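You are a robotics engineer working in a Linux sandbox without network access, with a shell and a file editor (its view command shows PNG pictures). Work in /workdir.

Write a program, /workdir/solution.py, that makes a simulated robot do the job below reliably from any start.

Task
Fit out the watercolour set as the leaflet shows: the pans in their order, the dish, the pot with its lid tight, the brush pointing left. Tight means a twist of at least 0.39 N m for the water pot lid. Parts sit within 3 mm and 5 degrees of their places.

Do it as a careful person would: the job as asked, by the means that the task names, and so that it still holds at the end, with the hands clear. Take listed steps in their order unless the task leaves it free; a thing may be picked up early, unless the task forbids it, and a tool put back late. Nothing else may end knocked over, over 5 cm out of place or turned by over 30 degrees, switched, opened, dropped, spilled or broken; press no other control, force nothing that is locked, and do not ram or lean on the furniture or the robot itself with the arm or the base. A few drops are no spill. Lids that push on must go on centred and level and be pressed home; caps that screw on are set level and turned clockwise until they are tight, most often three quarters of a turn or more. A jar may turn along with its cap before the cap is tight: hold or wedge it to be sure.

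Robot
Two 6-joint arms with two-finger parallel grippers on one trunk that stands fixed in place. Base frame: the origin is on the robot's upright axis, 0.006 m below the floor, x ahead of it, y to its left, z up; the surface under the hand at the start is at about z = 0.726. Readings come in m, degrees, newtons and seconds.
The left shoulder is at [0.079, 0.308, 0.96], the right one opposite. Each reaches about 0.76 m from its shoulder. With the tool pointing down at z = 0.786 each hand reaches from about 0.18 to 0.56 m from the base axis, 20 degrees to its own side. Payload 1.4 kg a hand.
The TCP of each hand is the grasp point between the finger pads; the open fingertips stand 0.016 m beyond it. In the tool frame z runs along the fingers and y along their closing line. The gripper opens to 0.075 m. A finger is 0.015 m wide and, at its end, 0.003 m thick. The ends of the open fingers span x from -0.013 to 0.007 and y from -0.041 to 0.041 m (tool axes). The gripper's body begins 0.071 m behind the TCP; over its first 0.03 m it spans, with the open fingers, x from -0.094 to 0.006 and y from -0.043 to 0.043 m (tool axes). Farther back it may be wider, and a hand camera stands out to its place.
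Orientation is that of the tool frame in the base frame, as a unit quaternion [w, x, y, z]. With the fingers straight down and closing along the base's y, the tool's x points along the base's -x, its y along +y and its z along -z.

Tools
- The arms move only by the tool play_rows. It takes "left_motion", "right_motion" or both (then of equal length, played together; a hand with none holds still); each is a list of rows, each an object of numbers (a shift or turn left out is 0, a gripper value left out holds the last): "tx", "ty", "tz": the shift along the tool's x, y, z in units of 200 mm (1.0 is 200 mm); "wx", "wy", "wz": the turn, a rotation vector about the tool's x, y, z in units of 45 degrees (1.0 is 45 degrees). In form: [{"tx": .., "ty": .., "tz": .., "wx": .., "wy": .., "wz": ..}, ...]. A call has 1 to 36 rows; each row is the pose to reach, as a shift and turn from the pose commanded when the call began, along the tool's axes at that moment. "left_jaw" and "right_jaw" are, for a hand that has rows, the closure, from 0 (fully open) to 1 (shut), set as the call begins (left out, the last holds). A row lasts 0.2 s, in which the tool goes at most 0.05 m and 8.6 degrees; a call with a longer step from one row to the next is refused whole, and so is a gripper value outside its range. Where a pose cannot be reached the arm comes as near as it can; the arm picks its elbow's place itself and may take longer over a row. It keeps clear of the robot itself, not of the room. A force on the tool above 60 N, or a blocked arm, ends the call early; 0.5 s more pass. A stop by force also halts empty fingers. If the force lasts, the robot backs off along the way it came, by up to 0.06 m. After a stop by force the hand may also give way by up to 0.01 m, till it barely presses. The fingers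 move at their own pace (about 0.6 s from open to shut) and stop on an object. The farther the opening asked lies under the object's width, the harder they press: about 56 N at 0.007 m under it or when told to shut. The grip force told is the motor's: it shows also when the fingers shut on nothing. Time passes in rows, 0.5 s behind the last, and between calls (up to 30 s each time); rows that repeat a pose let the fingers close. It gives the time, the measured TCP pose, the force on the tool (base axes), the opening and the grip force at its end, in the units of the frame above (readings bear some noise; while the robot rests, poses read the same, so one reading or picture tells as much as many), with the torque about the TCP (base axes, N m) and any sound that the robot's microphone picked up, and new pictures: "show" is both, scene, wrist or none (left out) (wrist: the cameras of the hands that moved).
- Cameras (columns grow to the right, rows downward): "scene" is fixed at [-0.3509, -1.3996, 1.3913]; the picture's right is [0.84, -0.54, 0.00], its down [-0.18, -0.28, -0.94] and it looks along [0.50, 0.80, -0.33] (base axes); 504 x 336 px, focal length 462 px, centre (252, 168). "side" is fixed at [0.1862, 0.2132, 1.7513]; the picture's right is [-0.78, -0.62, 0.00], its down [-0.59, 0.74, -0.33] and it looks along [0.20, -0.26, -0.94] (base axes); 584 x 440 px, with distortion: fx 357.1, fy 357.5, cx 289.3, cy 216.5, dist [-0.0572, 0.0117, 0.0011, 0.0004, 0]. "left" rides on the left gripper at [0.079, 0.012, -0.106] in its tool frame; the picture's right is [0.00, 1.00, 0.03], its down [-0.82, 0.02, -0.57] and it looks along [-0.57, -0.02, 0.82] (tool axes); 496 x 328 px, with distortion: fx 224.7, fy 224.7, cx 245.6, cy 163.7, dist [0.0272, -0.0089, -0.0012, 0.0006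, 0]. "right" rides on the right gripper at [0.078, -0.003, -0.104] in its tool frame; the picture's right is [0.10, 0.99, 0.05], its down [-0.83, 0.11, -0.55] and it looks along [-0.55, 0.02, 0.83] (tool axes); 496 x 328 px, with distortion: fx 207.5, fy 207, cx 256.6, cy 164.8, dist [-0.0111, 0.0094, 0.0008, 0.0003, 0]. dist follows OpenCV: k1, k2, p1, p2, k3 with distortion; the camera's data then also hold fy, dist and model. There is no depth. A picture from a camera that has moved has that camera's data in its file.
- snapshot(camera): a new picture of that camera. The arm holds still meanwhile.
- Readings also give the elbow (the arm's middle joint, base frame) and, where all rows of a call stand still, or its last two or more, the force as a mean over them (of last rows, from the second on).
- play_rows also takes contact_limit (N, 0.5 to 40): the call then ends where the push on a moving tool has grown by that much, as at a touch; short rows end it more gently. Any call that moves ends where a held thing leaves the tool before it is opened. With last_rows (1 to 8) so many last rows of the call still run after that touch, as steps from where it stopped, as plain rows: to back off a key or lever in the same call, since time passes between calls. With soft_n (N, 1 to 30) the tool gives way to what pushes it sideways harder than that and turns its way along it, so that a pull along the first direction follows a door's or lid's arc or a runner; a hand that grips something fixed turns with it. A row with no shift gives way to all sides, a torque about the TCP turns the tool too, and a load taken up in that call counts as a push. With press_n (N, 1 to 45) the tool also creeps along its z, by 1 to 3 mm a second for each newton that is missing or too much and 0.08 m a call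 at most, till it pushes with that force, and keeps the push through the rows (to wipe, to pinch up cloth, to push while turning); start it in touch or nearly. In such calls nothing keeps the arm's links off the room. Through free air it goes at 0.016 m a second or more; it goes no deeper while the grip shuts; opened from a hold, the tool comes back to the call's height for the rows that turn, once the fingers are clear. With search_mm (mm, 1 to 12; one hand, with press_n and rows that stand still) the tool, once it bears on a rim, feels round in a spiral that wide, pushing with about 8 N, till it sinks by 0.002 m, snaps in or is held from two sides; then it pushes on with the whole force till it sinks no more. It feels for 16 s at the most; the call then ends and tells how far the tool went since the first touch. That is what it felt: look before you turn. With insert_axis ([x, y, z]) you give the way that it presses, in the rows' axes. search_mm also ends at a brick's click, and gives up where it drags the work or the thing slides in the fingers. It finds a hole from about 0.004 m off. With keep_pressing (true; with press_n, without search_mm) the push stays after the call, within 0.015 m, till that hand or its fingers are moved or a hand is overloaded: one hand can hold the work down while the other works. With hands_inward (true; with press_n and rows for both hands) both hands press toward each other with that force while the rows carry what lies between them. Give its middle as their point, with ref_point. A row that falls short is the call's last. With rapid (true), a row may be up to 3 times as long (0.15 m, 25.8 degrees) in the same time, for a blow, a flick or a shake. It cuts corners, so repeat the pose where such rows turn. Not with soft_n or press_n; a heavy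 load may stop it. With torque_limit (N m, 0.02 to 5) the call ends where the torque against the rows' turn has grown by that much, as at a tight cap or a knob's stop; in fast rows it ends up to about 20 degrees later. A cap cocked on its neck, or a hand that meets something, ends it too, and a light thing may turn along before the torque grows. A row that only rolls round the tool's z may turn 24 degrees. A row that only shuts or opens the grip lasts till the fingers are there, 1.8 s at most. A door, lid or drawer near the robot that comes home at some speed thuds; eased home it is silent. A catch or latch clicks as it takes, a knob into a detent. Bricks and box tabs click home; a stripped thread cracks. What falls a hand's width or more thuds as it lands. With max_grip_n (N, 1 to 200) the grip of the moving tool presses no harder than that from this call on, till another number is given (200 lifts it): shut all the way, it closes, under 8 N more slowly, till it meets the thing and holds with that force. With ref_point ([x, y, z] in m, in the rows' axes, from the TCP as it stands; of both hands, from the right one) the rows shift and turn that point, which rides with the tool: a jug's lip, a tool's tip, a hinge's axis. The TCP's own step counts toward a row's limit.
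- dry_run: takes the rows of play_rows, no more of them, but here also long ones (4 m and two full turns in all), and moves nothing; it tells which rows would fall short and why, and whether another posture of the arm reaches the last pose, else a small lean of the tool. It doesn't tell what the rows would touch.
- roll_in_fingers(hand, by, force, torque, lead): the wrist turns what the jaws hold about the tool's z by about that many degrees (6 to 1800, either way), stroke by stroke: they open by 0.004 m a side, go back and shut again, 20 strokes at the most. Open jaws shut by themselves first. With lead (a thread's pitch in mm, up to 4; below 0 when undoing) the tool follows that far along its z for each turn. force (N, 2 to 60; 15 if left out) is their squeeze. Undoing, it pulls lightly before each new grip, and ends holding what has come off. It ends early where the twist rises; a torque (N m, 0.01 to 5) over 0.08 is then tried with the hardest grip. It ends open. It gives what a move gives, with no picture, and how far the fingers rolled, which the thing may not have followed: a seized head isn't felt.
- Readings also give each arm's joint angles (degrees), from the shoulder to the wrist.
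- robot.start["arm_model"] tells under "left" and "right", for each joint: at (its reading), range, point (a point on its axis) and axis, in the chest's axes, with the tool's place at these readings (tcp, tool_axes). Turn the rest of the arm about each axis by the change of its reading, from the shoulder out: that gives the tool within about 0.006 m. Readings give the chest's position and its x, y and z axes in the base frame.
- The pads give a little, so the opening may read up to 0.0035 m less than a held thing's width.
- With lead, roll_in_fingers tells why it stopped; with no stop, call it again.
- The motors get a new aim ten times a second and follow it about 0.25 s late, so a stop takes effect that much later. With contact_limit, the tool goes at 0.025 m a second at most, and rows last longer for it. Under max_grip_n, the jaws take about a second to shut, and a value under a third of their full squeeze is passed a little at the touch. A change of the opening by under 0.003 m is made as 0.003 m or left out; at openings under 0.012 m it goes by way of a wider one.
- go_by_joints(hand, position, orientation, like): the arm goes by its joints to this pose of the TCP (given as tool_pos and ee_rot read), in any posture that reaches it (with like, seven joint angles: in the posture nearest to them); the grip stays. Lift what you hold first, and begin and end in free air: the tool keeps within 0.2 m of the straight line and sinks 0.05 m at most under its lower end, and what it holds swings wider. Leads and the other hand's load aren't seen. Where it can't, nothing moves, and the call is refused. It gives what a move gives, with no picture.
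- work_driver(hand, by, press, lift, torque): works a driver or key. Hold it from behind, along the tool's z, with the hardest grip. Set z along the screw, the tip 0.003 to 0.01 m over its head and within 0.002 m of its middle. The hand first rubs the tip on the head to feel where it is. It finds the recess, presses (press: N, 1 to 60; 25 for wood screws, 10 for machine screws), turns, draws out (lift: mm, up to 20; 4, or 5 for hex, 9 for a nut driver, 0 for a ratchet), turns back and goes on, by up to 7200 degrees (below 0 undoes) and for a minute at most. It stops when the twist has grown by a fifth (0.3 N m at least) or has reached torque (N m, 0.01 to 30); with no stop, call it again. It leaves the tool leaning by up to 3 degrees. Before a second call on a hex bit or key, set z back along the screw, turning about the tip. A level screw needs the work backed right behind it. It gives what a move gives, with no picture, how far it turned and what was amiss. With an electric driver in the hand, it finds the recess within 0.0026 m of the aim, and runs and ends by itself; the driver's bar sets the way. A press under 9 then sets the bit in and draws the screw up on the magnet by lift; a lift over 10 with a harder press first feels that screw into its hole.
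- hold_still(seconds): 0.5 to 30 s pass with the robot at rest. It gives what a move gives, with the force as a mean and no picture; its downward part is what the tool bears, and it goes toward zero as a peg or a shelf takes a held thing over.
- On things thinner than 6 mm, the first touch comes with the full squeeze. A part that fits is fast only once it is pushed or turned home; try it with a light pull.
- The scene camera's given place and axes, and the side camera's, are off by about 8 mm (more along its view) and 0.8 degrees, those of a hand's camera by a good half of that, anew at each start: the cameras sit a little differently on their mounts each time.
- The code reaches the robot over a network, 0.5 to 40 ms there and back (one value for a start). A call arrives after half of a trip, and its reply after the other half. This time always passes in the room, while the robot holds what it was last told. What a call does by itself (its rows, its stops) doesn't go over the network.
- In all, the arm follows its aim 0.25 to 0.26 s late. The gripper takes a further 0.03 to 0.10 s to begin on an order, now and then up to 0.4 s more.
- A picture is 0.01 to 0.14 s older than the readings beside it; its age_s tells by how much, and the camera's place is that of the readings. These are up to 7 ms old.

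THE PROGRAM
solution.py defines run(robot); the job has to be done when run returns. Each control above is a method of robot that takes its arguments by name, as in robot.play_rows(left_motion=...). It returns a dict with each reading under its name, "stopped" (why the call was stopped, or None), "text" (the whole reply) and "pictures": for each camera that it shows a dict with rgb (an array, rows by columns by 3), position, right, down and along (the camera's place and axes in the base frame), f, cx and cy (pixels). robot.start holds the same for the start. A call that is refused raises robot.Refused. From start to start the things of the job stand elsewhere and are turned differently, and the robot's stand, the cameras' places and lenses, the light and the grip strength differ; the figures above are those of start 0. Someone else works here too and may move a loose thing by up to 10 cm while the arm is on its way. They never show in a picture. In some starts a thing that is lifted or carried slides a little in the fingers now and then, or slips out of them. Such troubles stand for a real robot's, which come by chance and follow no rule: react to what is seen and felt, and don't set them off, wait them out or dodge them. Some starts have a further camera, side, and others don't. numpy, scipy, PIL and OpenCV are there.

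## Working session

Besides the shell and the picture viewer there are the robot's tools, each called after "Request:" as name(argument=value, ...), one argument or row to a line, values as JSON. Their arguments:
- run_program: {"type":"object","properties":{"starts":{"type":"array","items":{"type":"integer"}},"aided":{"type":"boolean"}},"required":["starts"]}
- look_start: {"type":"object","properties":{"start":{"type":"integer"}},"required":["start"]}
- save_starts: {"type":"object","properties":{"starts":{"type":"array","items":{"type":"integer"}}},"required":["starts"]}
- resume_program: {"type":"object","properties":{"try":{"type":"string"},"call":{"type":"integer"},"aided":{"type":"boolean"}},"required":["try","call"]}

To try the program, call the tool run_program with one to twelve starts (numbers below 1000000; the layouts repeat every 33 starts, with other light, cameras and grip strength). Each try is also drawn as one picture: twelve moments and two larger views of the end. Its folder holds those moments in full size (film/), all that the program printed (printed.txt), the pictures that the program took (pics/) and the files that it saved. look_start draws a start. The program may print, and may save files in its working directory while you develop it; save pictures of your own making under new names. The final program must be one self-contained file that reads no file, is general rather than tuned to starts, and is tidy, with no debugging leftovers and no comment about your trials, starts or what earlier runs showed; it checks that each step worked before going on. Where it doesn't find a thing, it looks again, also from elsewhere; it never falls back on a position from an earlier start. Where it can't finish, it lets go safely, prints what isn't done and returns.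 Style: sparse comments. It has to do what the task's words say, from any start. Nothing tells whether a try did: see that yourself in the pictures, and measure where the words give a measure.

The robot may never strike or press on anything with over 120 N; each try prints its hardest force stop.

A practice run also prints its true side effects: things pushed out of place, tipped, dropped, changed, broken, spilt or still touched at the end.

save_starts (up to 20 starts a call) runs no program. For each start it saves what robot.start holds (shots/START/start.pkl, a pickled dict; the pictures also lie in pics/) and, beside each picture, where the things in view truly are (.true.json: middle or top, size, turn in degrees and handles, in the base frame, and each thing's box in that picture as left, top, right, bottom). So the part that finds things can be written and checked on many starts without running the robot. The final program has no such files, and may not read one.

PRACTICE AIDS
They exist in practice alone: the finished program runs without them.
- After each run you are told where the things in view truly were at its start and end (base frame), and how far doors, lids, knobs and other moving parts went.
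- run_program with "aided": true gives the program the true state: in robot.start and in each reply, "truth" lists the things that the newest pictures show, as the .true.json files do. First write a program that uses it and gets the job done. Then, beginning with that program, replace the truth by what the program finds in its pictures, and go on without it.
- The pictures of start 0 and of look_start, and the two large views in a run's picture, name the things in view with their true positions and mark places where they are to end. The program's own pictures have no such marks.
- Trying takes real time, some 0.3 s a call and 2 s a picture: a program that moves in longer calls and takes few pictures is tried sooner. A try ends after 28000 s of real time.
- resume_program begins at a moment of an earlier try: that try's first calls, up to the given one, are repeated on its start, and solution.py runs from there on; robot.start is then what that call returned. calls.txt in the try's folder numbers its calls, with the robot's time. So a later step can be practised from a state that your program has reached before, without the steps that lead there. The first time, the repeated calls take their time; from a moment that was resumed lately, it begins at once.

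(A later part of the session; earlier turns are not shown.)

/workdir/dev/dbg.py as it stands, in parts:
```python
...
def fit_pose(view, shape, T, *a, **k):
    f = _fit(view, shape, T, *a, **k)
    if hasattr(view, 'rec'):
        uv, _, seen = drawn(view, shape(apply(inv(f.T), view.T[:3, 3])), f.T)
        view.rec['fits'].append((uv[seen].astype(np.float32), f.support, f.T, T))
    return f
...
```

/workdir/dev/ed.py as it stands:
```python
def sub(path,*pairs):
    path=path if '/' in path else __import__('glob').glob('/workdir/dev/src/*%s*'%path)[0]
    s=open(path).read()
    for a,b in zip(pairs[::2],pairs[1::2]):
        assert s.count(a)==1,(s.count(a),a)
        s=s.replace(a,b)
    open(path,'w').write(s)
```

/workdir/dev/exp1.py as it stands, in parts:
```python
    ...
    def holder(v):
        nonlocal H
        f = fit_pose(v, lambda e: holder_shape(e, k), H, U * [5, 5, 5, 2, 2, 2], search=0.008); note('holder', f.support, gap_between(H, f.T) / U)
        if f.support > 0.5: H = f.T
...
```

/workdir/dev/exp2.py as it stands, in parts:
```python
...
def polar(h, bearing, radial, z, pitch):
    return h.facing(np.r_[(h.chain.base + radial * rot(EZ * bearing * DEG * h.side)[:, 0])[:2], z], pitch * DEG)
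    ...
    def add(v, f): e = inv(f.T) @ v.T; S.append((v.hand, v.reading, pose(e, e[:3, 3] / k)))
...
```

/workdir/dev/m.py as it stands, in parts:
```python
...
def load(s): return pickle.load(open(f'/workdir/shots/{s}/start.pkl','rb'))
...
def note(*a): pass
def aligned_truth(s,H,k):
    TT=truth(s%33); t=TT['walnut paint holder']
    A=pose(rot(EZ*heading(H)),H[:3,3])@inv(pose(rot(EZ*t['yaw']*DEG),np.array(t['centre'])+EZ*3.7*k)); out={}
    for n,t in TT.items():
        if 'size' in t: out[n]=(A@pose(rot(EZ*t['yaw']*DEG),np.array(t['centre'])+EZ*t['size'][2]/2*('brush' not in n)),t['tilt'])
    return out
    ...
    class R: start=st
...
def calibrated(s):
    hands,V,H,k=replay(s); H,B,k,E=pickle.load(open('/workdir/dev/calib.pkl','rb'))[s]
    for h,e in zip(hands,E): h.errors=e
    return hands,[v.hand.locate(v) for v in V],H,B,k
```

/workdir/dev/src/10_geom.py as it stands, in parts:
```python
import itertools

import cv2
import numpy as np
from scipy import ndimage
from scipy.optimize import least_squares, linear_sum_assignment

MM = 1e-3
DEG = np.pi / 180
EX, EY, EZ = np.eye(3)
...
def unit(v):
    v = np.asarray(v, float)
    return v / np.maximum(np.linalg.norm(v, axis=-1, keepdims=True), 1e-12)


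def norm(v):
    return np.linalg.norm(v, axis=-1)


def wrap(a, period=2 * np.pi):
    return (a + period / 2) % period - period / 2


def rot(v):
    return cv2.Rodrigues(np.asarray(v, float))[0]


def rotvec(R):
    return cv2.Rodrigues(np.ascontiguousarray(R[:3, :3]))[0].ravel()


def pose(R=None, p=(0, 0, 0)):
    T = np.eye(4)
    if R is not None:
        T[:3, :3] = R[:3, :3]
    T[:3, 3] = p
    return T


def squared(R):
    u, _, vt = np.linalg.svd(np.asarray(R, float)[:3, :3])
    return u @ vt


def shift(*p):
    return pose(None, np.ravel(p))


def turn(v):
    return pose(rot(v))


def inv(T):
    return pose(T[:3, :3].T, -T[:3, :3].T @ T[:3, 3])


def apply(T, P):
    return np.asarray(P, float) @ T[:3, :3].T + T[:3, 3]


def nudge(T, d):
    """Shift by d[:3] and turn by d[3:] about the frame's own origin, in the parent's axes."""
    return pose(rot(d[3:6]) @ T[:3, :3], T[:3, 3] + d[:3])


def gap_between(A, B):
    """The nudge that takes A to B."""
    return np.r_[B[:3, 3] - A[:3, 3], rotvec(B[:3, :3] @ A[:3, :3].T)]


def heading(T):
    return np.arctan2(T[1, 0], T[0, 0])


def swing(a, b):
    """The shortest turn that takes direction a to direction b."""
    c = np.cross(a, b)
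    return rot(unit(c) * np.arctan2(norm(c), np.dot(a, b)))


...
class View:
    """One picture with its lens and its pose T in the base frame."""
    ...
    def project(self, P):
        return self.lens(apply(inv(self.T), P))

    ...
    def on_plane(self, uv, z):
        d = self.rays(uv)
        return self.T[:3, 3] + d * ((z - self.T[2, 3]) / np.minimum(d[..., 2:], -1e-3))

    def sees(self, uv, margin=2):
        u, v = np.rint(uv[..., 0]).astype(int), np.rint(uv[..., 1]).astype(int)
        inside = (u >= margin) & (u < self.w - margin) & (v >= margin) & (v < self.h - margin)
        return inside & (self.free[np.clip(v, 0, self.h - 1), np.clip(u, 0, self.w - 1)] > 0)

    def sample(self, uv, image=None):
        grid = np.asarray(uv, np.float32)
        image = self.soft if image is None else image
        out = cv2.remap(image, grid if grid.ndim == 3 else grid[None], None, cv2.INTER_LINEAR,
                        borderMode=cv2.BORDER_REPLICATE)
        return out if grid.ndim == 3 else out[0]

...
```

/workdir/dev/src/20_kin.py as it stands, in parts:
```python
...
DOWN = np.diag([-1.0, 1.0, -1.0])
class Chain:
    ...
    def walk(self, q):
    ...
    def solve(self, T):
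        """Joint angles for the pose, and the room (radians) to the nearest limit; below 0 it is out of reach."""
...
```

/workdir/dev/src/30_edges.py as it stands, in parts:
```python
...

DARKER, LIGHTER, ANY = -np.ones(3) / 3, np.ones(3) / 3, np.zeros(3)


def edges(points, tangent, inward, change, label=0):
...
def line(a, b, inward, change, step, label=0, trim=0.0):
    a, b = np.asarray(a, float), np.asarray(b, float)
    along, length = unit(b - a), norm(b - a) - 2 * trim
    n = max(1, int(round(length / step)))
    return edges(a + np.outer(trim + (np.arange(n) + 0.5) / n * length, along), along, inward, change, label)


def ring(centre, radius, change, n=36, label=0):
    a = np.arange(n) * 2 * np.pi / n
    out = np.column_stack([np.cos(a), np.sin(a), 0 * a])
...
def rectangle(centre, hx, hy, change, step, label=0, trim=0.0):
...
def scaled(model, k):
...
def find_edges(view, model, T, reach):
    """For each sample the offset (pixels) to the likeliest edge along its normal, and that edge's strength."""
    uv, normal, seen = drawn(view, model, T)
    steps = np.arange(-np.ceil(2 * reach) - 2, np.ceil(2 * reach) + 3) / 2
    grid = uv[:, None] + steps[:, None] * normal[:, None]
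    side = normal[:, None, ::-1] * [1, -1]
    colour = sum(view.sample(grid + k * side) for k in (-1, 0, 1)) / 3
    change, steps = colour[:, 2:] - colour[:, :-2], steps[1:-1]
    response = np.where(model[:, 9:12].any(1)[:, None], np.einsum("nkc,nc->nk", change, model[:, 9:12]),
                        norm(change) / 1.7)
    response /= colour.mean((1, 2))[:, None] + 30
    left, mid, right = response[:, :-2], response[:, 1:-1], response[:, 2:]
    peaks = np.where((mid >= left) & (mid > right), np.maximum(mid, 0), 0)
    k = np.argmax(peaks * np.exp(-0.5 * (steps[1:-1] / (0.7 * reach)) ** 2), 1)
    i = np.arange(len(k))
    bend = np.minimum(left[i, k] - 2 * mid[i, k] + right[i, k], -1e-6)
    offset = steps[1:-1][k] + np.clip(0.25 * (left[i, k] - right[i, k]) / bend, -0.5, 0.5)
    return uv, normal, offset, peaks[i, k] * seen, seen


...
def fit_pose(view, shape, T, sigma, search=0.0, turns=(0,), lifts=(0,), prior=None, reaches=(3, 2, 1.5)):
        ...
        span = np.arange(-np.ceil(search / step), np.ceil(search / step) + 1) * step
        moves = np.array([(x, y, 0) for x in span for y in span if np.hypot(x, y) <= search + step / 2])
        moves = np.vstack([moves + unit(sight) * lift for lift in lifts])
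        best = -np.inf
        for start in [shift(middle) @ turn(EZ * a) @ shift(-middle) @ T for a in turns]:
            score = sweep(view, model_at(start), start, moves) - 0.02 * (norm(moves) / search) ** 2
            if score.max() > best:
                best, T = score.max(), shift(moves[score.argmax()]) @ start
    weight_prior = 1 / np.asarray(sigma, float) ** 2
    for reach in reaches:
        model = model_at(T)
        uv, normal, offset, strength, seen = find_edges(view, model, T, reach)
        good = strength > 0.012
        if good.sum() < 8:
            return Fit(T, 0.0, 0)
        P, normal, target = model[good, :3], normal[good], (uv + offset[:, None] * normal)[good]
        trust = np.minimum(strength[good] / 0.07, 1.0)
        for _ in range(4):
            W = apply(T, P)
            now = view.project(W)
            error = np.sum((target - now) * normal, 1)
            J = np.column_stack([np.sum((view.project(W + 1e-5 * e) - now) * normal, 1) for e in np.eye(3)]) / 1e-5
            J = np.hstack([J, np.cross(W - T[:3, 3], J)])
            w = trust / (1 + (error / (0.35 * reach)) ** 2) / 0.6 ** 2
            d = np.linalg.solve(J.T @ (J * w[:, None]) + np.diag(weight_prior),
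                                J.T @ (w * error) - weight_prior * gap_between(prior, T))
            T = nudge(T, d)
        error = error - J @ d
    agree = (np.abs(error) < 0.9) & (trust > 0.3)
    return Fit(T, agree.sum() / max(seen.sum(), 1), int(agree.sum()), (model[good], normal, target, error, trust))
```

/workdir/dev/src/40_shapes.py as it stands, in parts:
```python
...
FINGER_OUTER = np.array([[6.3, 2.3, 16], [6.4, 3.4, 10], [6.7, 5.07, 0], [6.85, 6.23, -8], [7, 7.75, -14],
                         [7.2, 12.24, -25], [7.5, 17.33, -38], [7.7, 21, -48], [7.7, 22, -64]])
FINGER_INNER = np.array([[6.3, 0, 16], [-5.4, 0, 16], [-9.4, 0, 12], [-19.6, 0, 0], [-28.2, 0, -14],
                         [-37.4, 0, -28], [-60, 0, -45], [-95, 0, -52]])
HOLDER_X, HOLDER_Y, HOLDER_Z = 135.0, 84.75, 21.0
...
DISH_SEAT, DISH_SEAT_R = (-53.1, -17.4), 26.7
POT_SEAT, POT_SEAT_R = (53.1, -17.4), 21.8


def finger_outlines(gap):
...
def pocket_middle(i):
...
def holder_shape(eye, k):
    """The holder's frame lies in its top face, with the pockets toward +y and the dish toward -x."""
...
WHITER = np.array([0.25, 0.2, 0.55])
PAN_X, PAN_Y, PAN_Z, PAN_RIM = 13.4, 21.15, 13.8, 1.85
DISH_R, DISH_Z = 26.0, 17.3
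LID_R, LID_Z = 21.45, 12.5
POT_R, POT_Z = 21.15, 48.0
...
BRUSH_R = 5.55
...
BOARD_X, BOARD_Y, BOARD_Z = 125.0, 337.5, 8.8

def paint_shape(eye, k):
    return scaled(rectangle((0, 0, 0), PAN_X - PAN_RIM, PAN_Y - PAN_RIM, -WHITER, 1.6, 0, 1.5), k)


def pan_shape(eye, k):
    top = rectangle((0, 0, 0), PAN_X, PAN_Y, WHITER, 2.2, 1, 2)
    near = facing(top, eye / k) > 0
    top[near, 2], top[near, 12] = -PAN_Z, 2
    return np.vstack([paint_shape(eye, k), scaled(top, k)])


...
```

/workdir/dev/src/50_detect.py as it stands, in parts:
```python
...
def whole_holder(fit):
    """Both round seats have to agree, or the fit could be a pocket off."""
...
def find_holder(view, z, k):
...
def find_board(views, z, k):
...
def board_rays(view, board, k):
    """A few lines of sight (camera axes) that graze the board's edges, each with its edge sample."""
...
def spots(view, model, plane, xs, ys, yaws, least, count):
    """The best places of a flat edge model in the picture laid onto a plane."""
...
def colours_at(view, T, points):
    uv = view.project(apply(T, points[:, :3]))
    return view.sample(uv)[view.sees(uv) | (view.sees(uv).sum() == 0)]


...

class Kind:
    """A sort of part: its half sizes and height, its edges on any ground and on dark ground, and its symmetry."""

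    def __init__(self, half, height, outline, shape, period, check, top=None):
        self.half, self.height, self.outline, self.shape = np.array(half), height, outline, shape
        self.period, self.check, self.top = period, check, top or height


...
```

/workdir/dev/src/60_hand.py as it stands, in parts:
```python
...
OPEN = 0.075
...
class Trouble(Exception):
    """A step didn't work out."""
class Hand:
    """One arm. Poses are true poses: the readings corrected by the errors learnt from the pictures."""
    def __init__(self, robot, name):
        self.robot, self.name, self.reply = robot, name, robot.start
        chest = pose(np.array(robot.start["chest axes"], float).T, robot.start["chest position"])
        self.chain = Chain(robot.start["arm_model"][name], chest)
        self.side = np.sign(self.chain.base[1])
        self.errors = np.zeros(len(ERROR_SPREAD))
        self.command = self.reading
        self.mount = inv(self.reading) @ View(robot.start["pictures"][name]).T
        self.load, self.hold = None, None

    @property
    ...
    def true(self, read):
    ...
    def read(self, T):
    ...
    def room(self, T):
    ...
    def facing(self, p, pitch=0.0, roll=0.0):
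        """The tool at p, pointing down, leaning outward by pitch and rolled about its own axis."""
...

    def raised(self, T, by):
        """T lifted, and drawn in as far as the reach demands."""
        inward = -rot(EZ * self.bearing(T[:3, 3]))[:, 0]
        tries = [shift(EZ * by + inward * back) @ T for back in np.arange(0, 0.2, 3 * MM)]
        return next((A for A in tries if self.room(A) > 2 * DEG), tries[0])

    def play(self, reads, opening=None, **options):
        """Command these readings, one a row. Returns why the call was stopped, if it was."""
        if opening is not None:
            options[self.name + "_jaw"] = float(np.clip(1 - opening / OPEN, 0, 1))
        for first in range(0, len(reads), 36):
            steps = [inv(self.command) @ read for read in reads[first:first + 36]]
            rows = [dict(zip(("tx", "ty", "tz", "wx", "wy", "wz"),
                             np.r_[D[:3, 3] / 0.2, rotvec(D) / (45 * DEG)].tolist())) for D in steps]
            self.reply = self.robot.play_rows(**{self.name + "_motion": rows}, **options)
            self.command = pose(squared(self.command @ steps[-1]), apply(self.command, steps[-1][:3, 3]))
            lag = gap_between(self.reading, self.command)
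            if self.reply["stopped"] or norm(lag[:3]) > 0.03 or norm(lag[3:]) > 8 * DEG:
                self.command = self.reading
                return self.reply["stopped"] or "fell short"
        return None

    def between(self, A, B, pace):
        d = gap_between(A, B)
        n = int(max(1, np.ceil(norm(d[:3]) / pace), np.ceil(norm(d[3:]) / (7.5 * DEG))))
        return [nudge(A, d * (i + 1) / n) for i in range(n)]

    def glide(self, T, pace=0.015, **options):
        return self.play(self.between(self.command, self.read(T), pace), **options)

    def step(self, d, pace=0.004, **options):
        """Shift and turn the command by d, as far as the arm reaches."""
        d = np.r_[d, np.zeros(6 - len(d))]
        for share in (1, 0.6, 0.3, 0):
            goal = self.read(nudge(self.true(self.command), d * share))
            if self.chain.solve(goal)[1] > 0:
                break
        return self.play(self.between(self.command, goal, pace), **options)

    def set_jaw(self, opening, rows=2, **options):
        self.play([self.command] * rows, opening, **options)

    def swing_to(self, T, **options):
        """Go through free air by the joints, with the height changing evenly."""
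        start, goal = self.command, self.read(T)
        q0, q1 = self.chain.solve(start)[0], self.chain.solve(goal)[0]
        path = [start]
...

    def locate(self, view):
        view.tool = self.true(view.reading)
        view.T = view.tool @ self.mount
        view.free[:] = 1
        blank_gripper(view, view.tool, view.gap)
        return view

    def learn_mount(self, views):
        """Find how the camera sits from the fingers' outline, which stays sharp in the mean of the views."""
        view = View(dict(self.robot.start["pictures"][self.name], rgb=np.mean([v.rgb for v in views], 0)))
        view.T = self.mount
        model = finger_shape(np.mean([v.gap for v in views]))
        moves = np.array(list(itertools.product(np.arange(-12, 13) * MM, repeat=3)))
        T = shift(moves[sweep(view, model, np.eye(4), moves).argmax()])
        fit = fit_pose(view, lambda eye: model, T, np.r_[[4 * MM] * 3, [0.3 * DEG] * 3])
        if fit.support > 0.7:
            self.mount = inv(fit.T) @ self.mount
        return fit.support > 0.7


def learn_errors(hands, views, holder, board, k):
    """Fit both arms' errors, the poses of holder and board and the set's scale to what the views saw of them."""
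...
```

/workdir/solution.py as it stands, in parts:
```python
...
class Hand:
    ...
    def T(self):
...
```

```bash
cd /workdir/dev; cat > t3.py <<'EOF'
from m import *
D={**pickle.load(open('deta.pkl','rb')),**pickle.load(open('detb.pkl','rb'))}
ALL={1:[],2.2:[]}
for s in (0,3,4,5,6,9,10):
    hands,V,H,B,k=calibrated(s); A=aligned_truth(s,H,k); R={1:[],2.2:[]}
    for o in D[s,'pan']:
        if not o['n'] or o['n'][:3] in('yel','ora') or A[o['n']][1] or o['vi'] in (21,22): continue
        v=V[o['vi']]; T=o['T'].copy(); T=pose(rot(EZ*heading(T)),v.on_plane(v.project(T[:3,3]),A[o['n']][0][2,3]))
        for g in R:
            v.soft=cv2.GaussianBlur((v.rgb.astype(np.float32)/255)**g*255,(0,0),.6)
            f=fit_pose(v,lambda e:paint_shape(e,k),T,U*[30,30,.01,.01,.01,10],reaches=(3,2,2))
            m,nrm,_,e,_=f.data
            px=np.sum((v.project(apply(f.T,m[:,:3]+m[:,6:9]*MM))-v.project(apply(f.T,m[:,:3])))*nrm,1)
            a=abs(m[:,6])>.5; R[g].append([e[a].mean(),px[a].mean(),e[~a].mean(),px[~a].mean()])
    print(s,len(R[1]),[np.nanmedian(R[g],0).round(2) for g in R])
    for g in R: ALL[g]+=R[g]
for g in ALL:
    a=np.array(ALL[g]); a=a[~np.isnan(a).any(1)]; print(g,np.polyfit(a[:,1],a[:,0],1),np.polyfit(a[:,3],a[:,2],1),a[:,1].min(),a[:,1].max())
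EOF
python3 t3.py 2>&1 | grep -v -i warn
```

```text
0 27 [array([0.21, 0.55, 0.21, 0.53]), array([0.1 , 0.55, 0.13, 0.53])]
3 30 [array([0.27, 0.57, 0.27, 0.48]), array([0.11, 0.57, 0.14, 0.48])]
4 43 [array([0.3 , 0.53, 0.36, 0.53]), array([0.13, 0.53, 0.21, 0.53])]
5 34 [array([0.15, 0.63, 0.16, 0.61]), array([0.04, 0.63, 0.09, 0.61])]
6 36 [array([0.37, 0.54, 0.39, 0.58]), array([0.17, 0.54, 0.27, 0.58])]
9 36 [array([0.12, 0.63, 0.14, 0.54]), array([0.02, 0.63, 0.09, 0.54])]
10 41 [array([0.33, 0.63, 0.39, 0.72]), array([0.12, 0.63, 0.27, 0.72])]
1 [-0.561  0.591] [-0.273  0.445] 0.28403655798237726 1.5170964213070512
2.2 [-0.508  0.424] [-0.279  0.335] 0.2840837664554368 1.5191559718745011
```

```bash
cd /workdir/dev; python3 - <<'EOF'
from ed import *
sub('edges','''    """For each sample the offset (pixels) to the likeliest edge along its normal, and that edge's strength."""''',
'''    """For each sample the likeliest edge along its normal, with that edge's strength and its step in brightness."""''',
'''    return uv, normal, offset, peaks[i, k] * seen, seen
''','''    target = uv + offset[:, None] * normal
    outer, inner = [view.sample(target + d * normal).mean(1) + 5 for d in (-1.5, 1.5)]
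    return target, normal, peaks[i, k] * seen, (inner - outer) / (inner + outer), seen
''','''    weight_prior = 1 / np.asarray(sigma, float) ** 2
''','''    weight_prior, bleed = 1 / np.r_[sigma, 0.1] ** 2, BLEED
''','''        uv, normal, offset, strength, seen = find_edges(view, model, T, reach)
''','''        target, normal, strength, contrast, seen = find_edges(view, model, T, reach)
''','''        P, normal, target = model[good, :3], normal[good], (uv + offset[:, None] * normal)[good]
''','''        P, normal, target, contrast = model[good, :3], normal[good], target[good], contrast[good]
''','''            error = np.sum((target - now) * normal, 1)
''','''            error = np.sum((target - now) * normal, 1) + bleed * contrast
''','''np.cross(W - T[:3, 3], J)])
''','''np.cross(W - T[:3, 3], J), -contrast[:, None]])
''','''weight_prior * gap_between(prior, T))
            T = nudge(T, d)
''','''weight_prior * np.r_[gap_between(prior, T), bleed - BLEED])
            T, bleed = nudge(T, d), bleed + d[6]
''','''np.ones(3) / 3, np.zeros(3)
''','''np.ones(3) / 3, np.zeros(3)
BLEED = 0.5  # Blur moves an edge toward its darker side, by about this many pixels at full contrast.
''')
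sub('shapes','''def paint_shape(eye, k):
    return scaled(rectangle((0, 0, 0), PAN_X - PAN_RIM, PAN_Y - PAN_RIM, -WHITER, 1.6, 0, 1.5), k)


def pan_shape(eye, k):''','''def paint_shape(eye, k, ink):
    return scaled(rectangle((0, 0, 0), PAN_X - PAN_RIM, PAN_Y - PAN_RIM, ink, 1.6, 0, 1.5), k)


def pan_shape(eye, k, ink):''','paint_shape(eye, k), scaled','paint_shape(eye, k, ink), scaled','13.4, 21.15, 13.8, 1.85','13.25, 21.0, 13.8, 1.5')
s=open('src/50_detect.py').read()
s=s[:s.index('class Kind')]+'''PAINTS = {"yellow": (1.0, 0.92, 0.38), "orange": (0.98, 0.62, 0.3), "red": (0.88, 0.22, 0.24),
          "purple": (0.6, 0.28, 0.74), "blue": (0.22, 0.4, 0.82), "green": (0.3, 0.7, 0.35),
          "brown": (0.58, 0.34, 0.23), "black": (0.25, 0.25, 0.25)}


def paint_costs(tints):
    """How unlike each paint (rows) each of the tints (columns) is. A tint is a colour divided by white."""
    def features(c):
        chroma = c - c.mean(1, keepdims=True)
        return np.hstack([chroma / (norm(chroma)[:, None] + 0.1), c])
    return norm(features(np.array(list(PAINTS.values())))[:, None] - features(np.array(tints))) ** 2


def tint_of(view, T, k):
    paint = np.median(colours_at(view, T, rectangle((0, 0, 0), 6, 13, ANY, 3) * k), 0)
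    return paint / view.hand.white


def sightings(view, part, ground, k):
    """Fits of all that looks like this part, standing on ground of about that height."""
    middle = view.on_plane((view.c[0], 0.4 * view.h), ground + part.top * k)
    span = np.arange(-180, 181) * np.clip(norm(middle - view.T[:3, 3]) / 200, 0.8 * MM, 1.6 * MM)
    flat = part.outline(EZ, k)
    yaws = np.arange(0, part.period, 3.5 / max(part.half)) if part.period else [0.0]
    found = []
    for T in spots(view, flat[flat[:, 12] == 0], shift(middle), span, span, yaws, 0.45, part.tries):
        fits = [fit_pose(view, lambda eye: part.outline(eye, k), start, np.r_[[8 * MM] * 3, 7 * DEG, 7 * DEG, 10 * DEG],
                         search=max(part.half) * k / 4) for start in part.mistakes(T, k)]
        found += [fit for fit in fits if fit.count > 0.62 * len(flat) and fit.support > 0.72 and part.check(view, fit.T, k)]
    return found


def read_panel(view, sheet):
    """The tints of the eight pans in the leaflet's view from above, left to right, if the picture shows it."""
    xs, ys = np.arange(-0.3, 0.42, 2.5 * MM), np.arange(-0.03, 0.3, 2.5 * MM)
    for k in (0.36 * MM, 0.33 * MM, 0.39 * MM):
        frame = scaled(rectangle((0, 0, 0), HOLDER_X, HOLDER_Y, DARKER, 9, 0, 6), k)
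        for T in spots(view, frame, sheet, xs, ys, np.array([-4, 0, 4]) * DEG, 0.55, 4):
            fit = fit_pose(view, lambda eye: frame, T, np.r_[[20 * MM] * 3, [8 * DEG] * 3], reaches=(5, 3, 2, 1.5))
            pans = np.array([pocket_middle(i) for i in range(8)])
            uv = view.project(apply(fit.T, np.vstack([pans, [(*DISH_SEAT, 0), (*POT_SEAT, 0), (0, 0, 0)]]) * k))
            light = view.sample(uv).mean(1)
            if fit.count > 0.8 * len(frame) and view.sees(uv).all() and light[8] > 1.6 * max(light[9:]):
                return np.mean([colours_at(view, fit.T, (pans + y * EY) * k) for y in (-8, 0, 8)], 0) / light[8]
    return None
'''
s=s.replace('''    uv = view.project(apply(T, points[:, :3]))
    return view.sample(uv)[view.sees(uv) | (view.sees(uv).sum() == 0)]''','''    uv = view.project(apply(T, points[:, :3]))
    return view.sample(uv)[view.sees(uv) | (view.sees(uv).sum() < 9)]''')
open('src/50_detect.py','w').write(s)

sub('hand','''        self.mount = inv(self.reading) @ View(robot.start["pictures"][name]).T
        self.load, self.hold = None, None
''','''        self.mount = self.told_mount = inv(self.reading) @ View(robot.start["pictures"][name]).T
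        self.load, self.hold, self.white = None, None, 230.0
        self.home = self.polar(30, 0.25, 0.97, 0)
''','''    def raised(self, T, by):''','''    def polar(self, bearing, radius, z, pitch):
        """A pose by its bearing (degrees, outward of straight ahead) and distance from the arm's base."""
        x, y, _ = self.chain.base + radius * rot(EZ * bearing * DEG * self.side)[:, 0]
        return self.facing((x, y, z), pitch * DEG)

    def aimed(self, target, distance, roll=0, pitch=0):
        """A pose from which the camera sees the target clear of the fingers, or None."""
        back = shift(-self.mount[:3, 3] - distance * unit([-0.3, 0, 0.95]))
        tries = (self.facing(target, (pitch + more) * DEG, roll * DEG) @ back for more in range(0, 50, 5))
        return next((T for T in tries if self.room(T) > 5 * DEG and T[2, 3] > target[2] + 0.06), None)

    def raised(self, T, by):''','''        tries = [shift(EZ * by + inward * back) @ T for back in np.arange(0, 0.2, 3 * MM)]
        return next((A for A in tries if self.room(A) > 2 * DEG), tries[0])
''','''        read = self.read(shift(EZ * by) @ T)
        reached = (back for back in np.arange(0, 0.3, 2 * MM) if self.chain.solve(shift(inward * back) @ read)[1] > DEG)
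        return shift(EZ * by + inward * next(reached, 0)) @ T
''')
s=open('src/60_hand.py').read()
a=s.index('    def play('); b=s.index('    def locate(')
s=s[:a]+'''    def play(self, reads, opening=None, **options):
        """Command these readings, one a row. Returns why the call was stopped, if it was."""
        if opening is not None:
            options[self.name + "_jaw"] = float(np.clip(1 - opening / OPEN, 0, 1))
        for first in range(0, len(reads), 36):
            steps = [inv(self.command) @ read for read in reads[first:first + 36]]
            rows = [dict(zip(("tx", "ty", "tz", "wx", "wy", "wz"),
                             np.r_[D[:3, 3] / 0.2, rotvec(D) / (45 * DEG)].tolist())) for D in steps]
            self.reply = self.robot.play_rows(**{self.name + "_motion": rows}, **options)
            self.command = pose(squared(self.command @ steps[-1]), apply(self.command, steps[-1][:3, 3]))
            short = "out of reach" in self.reply["text"] and re.search(r"row %d:" % len(rows), self.reply["text"])
            if self.reply["stopped"] or short:
                self.command = self.reading
                return self.reply["stopped"] or "out of reach"
        return None

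    def between(self, A, B, pace):
        d = gap_between(A, B)
        n = int(max(1, np.ceil(norm(d[:3]) / pace), np.ceil(norm(d[3:]) / (7.5 * DEG))))
        return [nudge(A, d * (i + 1) / n) for i in range(n)]

    def arc(self, start, goal):
        """Rows from one reading to another by way of the joints, with the height changing evenly."""
        q0, q1 = self.chain.solve(start)[0], self.chain.solve(goal)[0]
        path = []
        for t in np.linspace(0, 1, 81)[1:-1]:
            A = self.chain.walk(q0 + (q1 - q0) * t)[0]
            level = shift(0, 0, start[2, 3] + (goal[2, 3] - start[2, 3]) * t - A[2, 3]) @ A
            path.append(level if self.chain.solve(level)[1] > 0 else A)
        path.append(goal)
        rows = [start]
        for here, ahead in zip(path, path[1:] + [None]):
            d = None if ahead is None else gap_between(rows[-1], ahead)
            if d is None or norm(d[:3]) > 0.03 or norm(d[3:]) > 7.5 * DEG:
                rows += self.between(rows[-1], here, 0.035)
        return rows

    def step(self, d, pace=0.006, **options):
        """Shift and turn the command by d, as far as the arm reaches."""
        d = np.r_[d, np.zeros(6 - len(d))]
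        for share in (1, 0.6, 0.3, 0):
            goal = self.read(nudge(self.true(self.command), d * share))
            if self.chain.solve(goal)[1] > min(-0.5 * DEG, self.chain.solve(self.command)[1]):
                break
        return self.play(self.between(self.command, goal, pace) + [goal], **options)

    def move(self, T, pace=0.012, **options):
        """Go straight to a pose nearby, keeping the command's lead over the arm."""
        return self.step(gap_between(self.T, T), pace, **options)

    def set_jaw(self, opening, rows=3, **options):
        self.play([self.command] * rows, opening, **options)

    def look(self):
        """A picture taken at rest."""
        for _ in range(3):
            view = View(self.robot.snapshot(camera=self.name)["pictures"][self.name])
            if norm(gap_between(view.T, self.reading @ self.told_mount)[:3]) < 0.4 * MM:
                break
            self.play([self.command] * 2)
        view.hand, view.reading, view.gap = self, self.reading, self.gap
        view.eye, view.grazing, view.found = None, [], {}
        return self.locate(view)

    def body(self, gap):
        """Points on fingers, gripper, wrist and camera, in the tool's frame."""
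        points = []
        for z in (16, 13, 9, 4, -2, -9, -17, -26, -35, -44, -53, -64):
            thick = np.interp(-z, -FINGER_OUTER[:, 2], FINGER_OUTER[:, 1])
            back = np.interp(-z, -FINGER_INNER[1:, 2], FINGER_INNER[1:, 0])
            across = [side * (gap / 2 / MM + t) for side in (-1, 1) for t in (0, thick)]
            points += itertools.product(np.linspace(back, 6.5, 4), across, [z])
        points += itertools.product(np.linspace(-94, 8, 5), np.linspace(-48, 48, 5), (-66, -100))
        points += itertools.product((-80, -8), (-38, 38), (-140, -195))
        camera = apply(self.mount, np.array(list(itertools.product((-15, 0, 15), repeat=3))) * MM)
        return np.vstack([np.array(points) * MM, camera])

'''+s[b:]
s=s.replace('''        if fit.support > 0.7:
            self.mount = inv(fit.T) @ self.mount
        return fit.support > 0.7
''','''        if fit.support > 0.7:
            self.mount = inv(fit.T) @ self.mount
        self.white = np.median([v.white for v in views])
''')
open('src/60_hand.py','w').write(s)
sub('geom','import itertools\n','import itertools\nimport re\n','from scipy import ndimage\n','')
EOF
cat > src/65_parts.py <<'EOF'
# ---------------------------------------------------------------- parts

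TIP = np.array([0.5, 0, 10.15]) * MM  # the middle of the fingertip, which reaches TIP_R beyond it
TIP_R = 5.85 * MM


def grip_pose(depth, pitch, yaw=0.0, along=0.0):
    """The tool in a part's frame, its tips reaching this deep and leaning about the closing line."""
    corner = TIP_R * (np.cos(pitch) + abs(np.sin(pitch)) + 1) / 2
    return shift(along, 0, corner - depth) @ turn(EZ * yaw) @ turn(-EY * pitch) @ pose(DOWN) @ shift(-TIP)


class Grip:
    def __init__(self, T, width, cost, spare=7 * MM):
        self.T, self.width, self.cost, self.opening = T, width, cost, width + 2 * spare


class Part:
    """A round part. Its frame lies in the middle of its top; sizes are in mm at scale 1.

    rim is where its foot meets the mouth of its seat, in the holder's frame; from there it sinks by depth."""
    period, tries, slack = 0.0, 6, 0.5

    def __init__(self, name):
        self.name, self.T, self.home, self.misses = name, None, None, 0

    @property
    def top(self):
        return self.height

    def shape(self, eye, k):
        return self.outline(eye, k)

    def mistakes(self, T, k):
        return [T]

    def turns(self):
        """The turns that leave the part looking the same."""
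        return [turn(EZ * a * DEG) for a in range(0, 360, 15)]

    def nearest(self, T, to):
        """Of the poses that look like T, the one closest to another."""
        return pose(swing(to[:3, 2], T[:3, 2]) @ to[:3, :3], T[:3, 3])

    def grips(self, k):
        return [Grip(grip_pose(self.bite * MM, pitch * DEG), 2 * self.half[1] * k, ((pitch - 8) / 30) ** 2)
                for pitch in (-10, 0, 10, 20, 28, 35, 42, 48)]

    def box(self, T, k):
        return T @ shift(0, 0, -self.height / 2 * k), np.r_[self.half, self.height / 2] * k, not self.period

    def points(self, k):
        T, half, is_round = self.box(np.eye(4), k)
        rim = ring((0, 0, 0), half[0], ANY, 12) if is_round else rectangle((0, 0, 0), *half[:2], ANY, 7 * MM, 0, -3 * MM)
        return apply(T, np.vstack([rim[:, :3] + side * half[2] * EZ for side in (-1, 1)]))

    def seat(self, k, above=None):
        """The part's pose in the holder's frame: seated, or with its foot this high above the rim."""
        return shift(np.add(self.rim, (0, 0, self.height)) * k + EZ * (-self.depth * k if above is None else above))


class Pan(Part):
    half, height, depth, bite = (PAN_X, PAN_Y), PAN_Z, 8.0, 7.0
    period, tries, slack = np.pi, 24, 0.4
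    check = staticmethod(looks_like_pan)

    def __init__(self, paint):
        super().__init__(paint + " pan")
        ink = np.array(PAINTS[paint]) - 0.8
        self.paint, self.ink, self.rim = paint, 1.2 * ink / np.abs(ink).sum(), None

    def outline(self, eye, k):
        return paint_shape(eye, k, self.ink)

    def shape(self, eye, k):
        return pan_shape(eye, k, self.ink)

    def turns(self):
        return [np.eye(4), turn(EZ * np.pi)]

    def nearest(self, T, to):
        return T if T[:3, 0] @ to[:3, 0] > 0 else T @ turn(EZ * np.pi)

    def grips(self, k):
        return [Grip(grip_pose(self.bite * MM, pitch * DEG, yaw), 2 * half * k, ((pitch - 8) / 30) ** 2 + cost, 5 * MM)
                for yaw, half, cost in ((0, PAN_Y, 0), (np.pi / 2, PAN_X, 0.5))
                for pitch in (-20, -10, 0, 10, 20, 28, 35, 42, 48)]


class Dish(Part):
    half, height, depth, bite, rim = (DISH_R, DISH_R), DISH_Z, 8.0, 9.0, (*DISH_SEAT, 0)
    outline, check = staticmethod(dish_shape), staticmethod(looks_like_dish)


class Pot(Part):
    half, height, depth, bite, rim = (POT_R, POT_R), POT_Z, 14.0, 25.0, (*POT_SEAT, 0)
    outline, check = staticmethod(pot_shape), staticmethod(looks_like_pot)


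class Lid(Part):
    half, height, depth, bite, rim = (LID_R, LID_R), LID_Z, 8.7, 9.0, (*POT_SEAT, POT_Z - Pot.depth)
    outline, check = staticmethod(lid_shape), staticmethod(looks_like_lid)


class Brush(Part):
    """Its frame lies in its middle."""
    half, height, top, depth, bite, rim = (96.3, BRUSH_R), BRUSH_R, 15.0, 7.0, 4.0, (19.5, CRADLE_Y, CRADLE_Z)
    period, slack = 2 * np.pi, 0.7
    outline, check = staticmethod(brush_shape), staticmethod(looks_like_brush)

    def mistakes(self, T, k):
        return [T, T @ shift(60 * k, 0, 0) @ turn(EZ * np.pi)]

    def turns(self):
        return [turn(EX * a * DEG) for a in range(-48, 49, 8)]

    def nearest(self, T, to):
        return pose(swing(to[:3, 0], T[:3, 0]) @ to[:3, :3], T[:3, 3])

    def grips(self, k):
        return [Grip(grip_pose(self.bite * MM, pitch * DEG, yaw), 2 * BRUSH_R * k, ((pitch - 8) / 30) ** 2, 5 * MM)
                for yaw in (0, np.pi) for pitch in (-20, -10, 0, 10, 20, 30, 38)]

    def box(self, T, k):
        return T, np.r_[self.half, BRUSH_R] * k, False


def clearance(points, boxes, margin=0.0):
    """The least distance from the points to boxes and upright cylinders; below 0 inside one."""
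    least = np.inf
    for T, half, is_round in boxes:
        P = np.abs(apply(inv(T), points))
        if is_round:
            P[..., 0], P[..., 1] = norm(P[..., :2]), 0
        P -= half
        least = min(least, np.min(norm(np.maximum(P, 0)) + np.minimum(P.max(-1), 0) - margin))
    return least
EOF
python3 - <<'EOF'
import sys; sys.path.insert(0,'/workdir/dev')
from ed import *
sub('shapes','''POT_SEAT, POT_SEAT_R = (53.1, -17.4), 21.8
''','''POT_SEAT, POT_SEAT_R = (53.1, -17.4), 21.8
CRADLE_XS, CRADLE_Y, CRADLE_Z = (-27.0, 66.0), -67.0, 13.5
''')
EOF
cat > src/70_bench.py <<'EOF'
# ---------------------------------------------------------------- what lies where

# Outlooks: bearing, distance from the arm's base, height, pitch.
HIGH = ((20, 0.34, 0.96, 0), (-15, 0.32, 0.98, 0), (-45, 0.36, 0.96, 0), (-50, 0.24, 0.98, 0), (-25, 0.17, 0.93, -12),
        (15, 0.17, 0.93, -12))
LOW = ((-22, 0.21, 0.87, -8), (-22, 0.32, 0.87, 0), (-22, 0.43, 0.88, 0), (-12, 0.47, 0.9, 10), (14, 0.47, 0.9, 10),
       (20, 0.41, 0.9, 0), (20, 0.32, 0.88, 0), (20, 0.21, 0.87, -8))


class Bench:
    def __init__(self, robot):
        self.hands = [Hand(robot, name) for name in ("left", "right")]
        self.pans = [Pan(paint) for paint in PAINTS]
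        self.dish, self.pot, self.lid, self.brush = Dish("dish"), Pot("pot"), Lid("lid"), Brush("brush")
        self.parts = self.pans + [self.dish, self.pot, self.lid, self.brush]
        self.holder, self.board, self.k = None, None, MM

    @property
    def table(self):
        return self.board[2, 3] - BOARD_Z * self.k

    @property
    def sheet(self):
        """The plane in which the leaflet leans, behind the board."""
        return self.board @ shift(BOARD_X * self.k + 0.025, 0, 0) @ pose(rot(EY * 20 * DEG) @ np.array([-EY, EZ, -EX]).T)

    def inside(self, slab, half, p):
        """How far inside the outline of the board or the holder a point lies."""
        return np.min(np.array(half) * self.k - np.abs(apply(inv(slab), p)[..., :2]), -1)

    def on_board(self, p):
        return self.inside(self.board, (BOARD_X, BOARD_Y), p)

    def on_holder(self, p):
        return self.inside(self.holder, (HOLDER_X, HOLDER_Y), p)

    def ground(self, p):
        return self.board[2, 3] if self.on_board(p) > 0 else self.table

    def boxes(self, *without):
        """All that a hand must keep clear of."""
        k = self.k
        slab = lambda T, *half: (T @ shift(0, 0, -half[2] * k), np.array(half) * k, False)
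        fixed = [slab(shift(0, 0, self.table), 2000, 2000, 100), slab(self.board, BOARD_X, BOARD_Y, 20),
                 slab(self.holder, HOLDER_X, HOLDER_Y, 20), slab(self.sheet @ shift(0.07, 0.1, 0.01), 260, 190, 50),
                 slab(self.board @ shift(0.07, -BOARD_Y * k - 0.14, 0.08), 100, 80, 50),
                 (shift(0, 0, 0.87), np.array([0.135, 0.4, 0.04]), False)]
        fixed += [slab(self.holder @ shift(np.array([x, CRADLE_Y, CRADLE_Z]) * k), 5, 10, 7) for x in CRADLE_XS]
        return fixed + [part.box(part.T, k) for part in self.parts if part.T is not None and part not in without]

    def travel(self, hand, goal, opening=None):
        """Up, across and down, no higher than what lies between demands."""
        stopped = None
        for T in self.legs(hand, goal):
            stopped = hand.play(T, opening)
        if stopped:
            raise Trouble("%s hand on its way: %s" % (hand.name, stopped))

    def legs(self, hand, goal):
        start, ends = hand.command, (hand.true(hand.command), goal)
        if self.board is None:
            heights, boxes = [max(T[2, 3] for T in ends)], []
        else:
            heights, boxes = min(T[2, 3] for T in ends) + np.arange(0, 0.2, 0.015), self.boxes(*hand.carried)
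        points = np.vstack([hand.body(hand.gap)] + [apply(inv(hand.T) @ p.T, p.points(self.k)) for p in hand.carried])
        best = -np.inf, None
        for z in heights:
            arc = hand.arc(*[hand.read(hand.raised(T, max(z - T[2, 3], 0))) for T in ends])
            free = clearance(np.array([apply(hand.true(read), points) for read in arc]), boxes)
            if free > best[0] + 2 * MM:
                best = free, arc
            if free > 0.015:
                break
        arc, end = best[1], hand.read(goal)
        yield hand.between(start, arc[0], 0.015) + arc + arc[-1:] + hand.between(arc[-1], end, 0.015) + [end] * 2

    def park(self, hand):
        if norm(gap_between(hand.T, hand.home)[:3]) > 0.04:
            self.travel(hand, hand.home)

    def other(self, hand):
        return self.hands[hand is self.hands[0]]

    def tour(self, hand, poses):
        self.park(self.other(hand))
        for T in poses:
            if T is not None:
                try:
                    self.travel(hand, hand.raised(T, 0), OPEN)
                except Trouble:
                    pass
                yield hand.look()

    def fit_holder(self, view, search=8 * MM):
        return fit_pose(view, lambda eye: self.holder_edges(eye), self.holder, np.r_[[8 * MM] * 3, [2 * DEG] * 3], search,
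                        reaches=(4, 3, 2, 1.5))

    def holder_edges(self, eye):
        """The holder's edges, without the seats that are filled."""
        model = holder_shape(eye, self.k)
        for part in self.parts:
            if part.home is not None and part is not self.brush:
                model = model[np.any(np.abs(model[:, :2] / self.k - part.rim[:2]) > np.add(part.half, 2), 1)]
        return model

    def calibrate(self):
        """Find holder and board, and learn from many views of them where the hands truly are."""
        def keep(view, fit):
            if fit is not None:
                eye = inv(fit.T) @ view.T
                view.eye, self.holder = pose(eye, eye[:3, 3] / self.k), fit.T

        def learn(board):
            self.holder, board, self.k = learn_errors(self.hands, views, self.holder, board, self.k)
            for view in views:
                view.hand.locate(view)
            return board

        views = []
        for aside in (0, -14, 14):
            for hand in self.hands:
                seen = list(self.tour(hand, [hand.polar(bearing + aside, *rest) for bearing, *rest in HIGH]))
                hand.learn_mount(seen)
                for view in map(hand.locate, seen):
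                    keep(view, find_holder(view, 0.75, self.k))
                views += seen
            if self.holder is not None:
                break
        else:
            raise Trouble("the holder wasn't found")
        learn(np.eye(4))
        for hand in self.hands[::-1]:
            aims = ((0.33, 0, 0), (0.27, -55, 0), (0.22, -30, 10), (0.2, 0, 0), (0.22, 40, 15), (0.26, 70, 0))
            for view in self.tour(hand, (hand.aimed(self.holder[:3, 3], *aim) for aim in aims)):
                fit = self.fit_holder(view, 12 * MM)
                keep(view, fit if whole_holder(fit) else find_holder(view, self.holder[2, 3], self.k))
                views.append(view)
                learn(np.eye(4))
            for view in self.tour(hand, [hand.polar(*outlook) for outlook in LOW]):
                fit = self.fit_holder(view)
                keep(view, fit if whole_holder(fit) else None)
                views.append(view)
        learn(np.eye(4))
        board = find_board(views, self.holder[2, 3] - HOLDER_Z * self.k, self.k)
        if board is None:
            raise Trouble("the work board wasn't found")
        for _ in range(2):
            for view in views:
                view.grazing = board_rays(view, board, self.k)
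            board = learn(board)
        self.board = board
        return views

    def read_leaflet(self, views):
        """Give each pan the pocket in which the leaflet shows its colour."""
        hand = self.hands[1]
        closer = (hand.aimed(apply(self.sheet, (x, 0.06, 0)), 0.27, 0, 30) for x in (0.2, 0.1, 0.28, 0, -0.1))
        readings = [paint_costs(tints) for view in views if (tints := read_panel(view, self.sheet)) is not None]
        for view in self.tour(hand, closer) if len(readings) < 2 else ():
            if (tints := read_panel(view, self.sheet)) is not None:
                readings.append(paint_costs(tints))
        if not readings:
            print("The leaflet couldn't be read: the pans go in the order of the colour wheel.")
        pockets = linear_sum_assignment(sum(readings))[1] if readings else range(8)
        note('leaflet', len(readings), pockets)
        for pan, pocket in zip(self.pans, pockets):
            pan.rim = pocket_middle(pocket)

    def groups(self, views, samples):
        """Sightings of parts like these, gathered by place: (weight, pose, tint), the best supported first."""
        seen = []
        for view, part in itertools.product(views, samples):
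            if part not in view.found:
                view.found[part] = sightings(view, part, self.table + 6 * MM, self.k)
            for fit in view.found[part]:
                p = view.on_plane(view.project(fit.T[:3, 3]), self.ground(fit.T[:3, 3]) + part.top * self.k)
                behind = clearance(np.linspace(p, view.T[:3, 3], 20), self.boxes()[3:4]) < -0.01
                if self.on_holder(p) < 0 and not behind and abs(fit.T[2, 3] - p[2]) < 0.02:
                    weight = fit.support ** 4 * min(1.5, (0.3 / norm(p - view.T[:3, 3])) ** 2)
                    seen.append((weight, pose(rot(EZ * heading(fit.T)), p), tint_of(view, fit.T, self.k), view.hand))
        main = max(self.hands, key=lambda hand: sum(s[0] for s in seen if s[3] is hand))
        groups = []
        for s in sorted(seen, key=lambda s: -s[0]):
            group = next((g for g in groups if norm(g[0][1][:2, 3] - s[1][:2, 3]) < 0.024), None)
            groups.append([s]) if group is None else group.append(s)
        out = []
        for group in groups:
            weights = np.array([s[0] for s in group])
            T = pose(group[0][1], np.average([s[1][:3, 3] for s in group], 0, weights ** 3))
            # Glare only ever adds white, so the deeper tints are the truer ones.
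            tints = sorted([s[2] for s in group if s[3] is main] or [s[2] for s in group], key=min)
            out.append((weights.sum(), T, tints[len(tints) // 4]))
        return sorted(out, key=lambda g: -g[0])

    def assign(self, views, parts):
        """Set the poses of these loose parts from the views. Returns those that weren't found beyond doubt."""
        sure = []
        for kin in [[p for p in parts if p in self.pans]] + [[p] for p in parts if p not in self.pans]:
            if not kin:
                continue
            painted = kin[0] in self.pans
            groups = self.groups(views, self.pans[:1] + self.pans[3:5] if painted else kin)[:20]
            cost = np.full((len(kin), len(groups) + len(kin)), 1.0)
            for (i, part), (j, (weight, T, tint)) in itertools.product(enumerate(kin), enumerate(groups)):
                cost[i, j] = 0.6 / (1 + weight) + (paint_costs([tint])[self.pans.index(part), 0] if painted else 0)
            for i, j in zip(*linear_sum_assignment(cost)):
                if j < len(groups) and groups[j][0] > 0.9:
                    kin[i].T = groups[j][1]
                    sure.append(kin[i])
                note('assign', kin[i].name, cost[i, j], j < len(groups) and (groups[j][0], groups[j][1][:3, 3] * 1000, groups[j][2]))
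        return [part for part in parts if part not in sure]
EOF
python3 - <<'EOF'
import sys; sys.path.insert(0,'/workdir/dev')
from ed import *
sub('hand',"self.load, self.hold, self.white = None, None, 230.0","self.carried, self.hold, self.white = [], None, 230.0")
open('/workdir/dev/m.py','a').write('''def bench(s):
    hands,V,H,B,k=calibrated(s); b=Bench(hands[0].robot); b.hands,b.holder,b.board,b.k=hands,H,B,k
    for v in V: v.found={}
    for h in hands: h.white=np.median([v.white for v in V[:12] if v.hand is h])
    return b,V
''')
EOF
cat > t2.py <<'EOF'
from m import *
import m,time
for s in map(int,sys.argv[1].split(',')):
    b,V=bench(s); V=V[:26]+V[28:42]; A=aligned_truth(s,b.holder,b.k); N=[]; m.note=lambda *a:N.append(a); t0=time.time()
    b.tour=lambda *a:()
    b.read_leaflet(V); t1=time.time(); miss=b.assign(V,b.parts); o=''
    for p,n in zip(b.parts,N[1:]):
        t=[A[n] for n in A if n.endswith(p.name.replace(' pan',' paint pan'))][0]
        o+=' %s %s'%(p.name[:3],'MISS' if p.T is None else '%.0f/%.0f/%.2f/%.0f'%(norm((p.T-t[0])[:2,3])*1e3,abs(wrap(heading(p.T)-heading(t[0]),p.period or 1e-9))/DEG,n[2],n[3][0]))
    print(s,round(t1-t0),round(time.time()-t1),N[0][1:],o,flush=True)
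EOF
export OMP_NUM_THREADS=1 OPENBLAS_NUM_THREADS=1; python3 t2.py 0,1,2,3,4 & python3 t2.py 5,6,7,9,10; wait
```

```text
0 2 45 (9, array([0, 1, 2, 3, 4, 5, 6, 7]))  yel 1/0/0.05/11 ora 2/1/0.05/14 red 5/1/0.07/9 pur 4/1/0.09/10 blu 3/2/0.05/11 gre 2/1/0.03/19 bro 2/0/0.03/21 bla 4/1/0.05/12 dis 1/0/0.06/9 pot 4/0/0.11/5 lid 4/0/0.09/6 bru 4/1/0.08/6
5 2 46 (16, array([0, 1, 2, 3, 4, 5, 6, 7]))  yel 4/1/0.22/2 ora 3/0/0.26/2 red 2/0/0.04/17 pur 3/1/0.14/7 blu 2/0/0.06/15 gre 1/0/0.04/17 bro 3/1/0.05/12 bla 3/1/0.11/12 dis 2/0/0.06/9 pot 1/0/0.08/7 lid 2/0/0.07/7 bru 3/1/0.06/9
1 2 46 (8, array([0, 1, 2, 3, 4, 5, 6, 7]))  yel 2/0/0.12/5 ora 1/0/0.25/4 red 3/0/0.08/22 pur 1/0/0.20/15 blu 5/1/0.11/11 gre 2/1/0.14/24 bro 1/1/0.10/19 bla 2/0/0.08/22 dis 2/0/0.10/5 pot 1/0/0.14/3 lid 2/0/0.09/6 bru 4/0/0.09/6
6 2 46 (14, array([0, 1, 2, 3, 4, 5, 6, 7]))  yel 1/1/0.11/10 ora 2/1/0.08/12 red 3/0/0.05/29 pur 1/0/0.05/24 blu 1/1/0.08/12 gre 2/1/0.09/13 bro 2/0/0.03/22 bla 1/0/0.05/30 dis 1/0/0.11/5 pot 1/0/0.11/4 lid 2/0/0.16/3 bru 4/0/0.10/5
2 2 46 (8, array([0, 1, 2, 3, 4, 5, 6, 7]))  yel 6/2/0.19/3 ora 0/1/0.13/7 red 1/0/0.08/11 pur 2/0/0.10/5 blu 1/1/0.15/4 gre 0/1/0.08/13 bro 1/0/0.08/9 bla 1/0/0.07/12 dis 3/0/0.07/8 pot 3/0/0.09/6 lid 5/0/0.08/7 bru 7/1/0.07/8
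7 3 46 (9, array([0, 1, 2, 3, 4, 5, 6, 7]))  yel 7/0/0.19/7 ora 2/1/0.06/27 red 5/1/0.05/19 pur 3/1/0.05/22 blu 1/1/0.05/26 gre 7/1/0.07/12 bro 6/1/0.04/17 bla 4/0/0.05/15 dis 3/0/0.10/5 pot 2/0/0.11/5 lid 2/0/0.09/5 bru 4/1/0.10/5
3 2 44 (16, array([0, 1, 2, 3, 4, 5, 6, 7]))  yel 9/1/0.17/3 ora 5/0/0.12/10 red 12/0/0.21/2 pur 4/1/0.09/8 blu 6/0/0.10/12 gre 3/0/0.04/21 bro 6/0/0.06/21 bla 5/1/0.09/12 dis 1/0/0.06/10 pot 3/0/0.07/8 lid 3/0/0.05/10 bru 5/1/0.07/8
9 2 45 (15, array([0, 1, 2, 3, 4, 5, 6, 7]))  yel 2/1/0.17/3 ora 2/0/0.36/3 red 2/0/0.04/13 pur 2/1/0.09/17 blu 1/2/0.08/13 gre 3/0/0.16/6 bro 2/1/0.03/20 bla 2/1/0.25/7 dis 2/0/0.16/3 pot 4/0/0.16/3 lid 3/0/0.07/8 bru 3/0/0.04/13
4 2 47 (15, array([0, 1, 2, 3, 4, 5, 6, 7]))  yel 8/2/0.14/5 ora 4/0/0.10/7 red 5/0/0.10/18 pur 10/1/0.10/9 blu 3/1/0.06/14 gre 7/0/0.05/15 bro 1/1/0.04/30 bla 6/2/0.06/17 dis 0/0/0.10/5 pot 1/0/0.10/5 lid 1/0/0.09/5 bru 4/1/0.05/10
10 2 47 (14, array([0, 1, 2, 3, 4, 5, 6, 7]))  yel 3/0/0.16/9 ora 2/1/0.33/7 red 5/0/0.10/16 pur 2/0/0.11/17 blu 1/1/0.10/16 gre 1/1/0.09/20 bro 6/0/0.09/12 bla 1/0/0.04/26 dis 4/0/0.10/5 pot 4/0/0.09/6 lid 4/0/0.12/4 bru MISS
```

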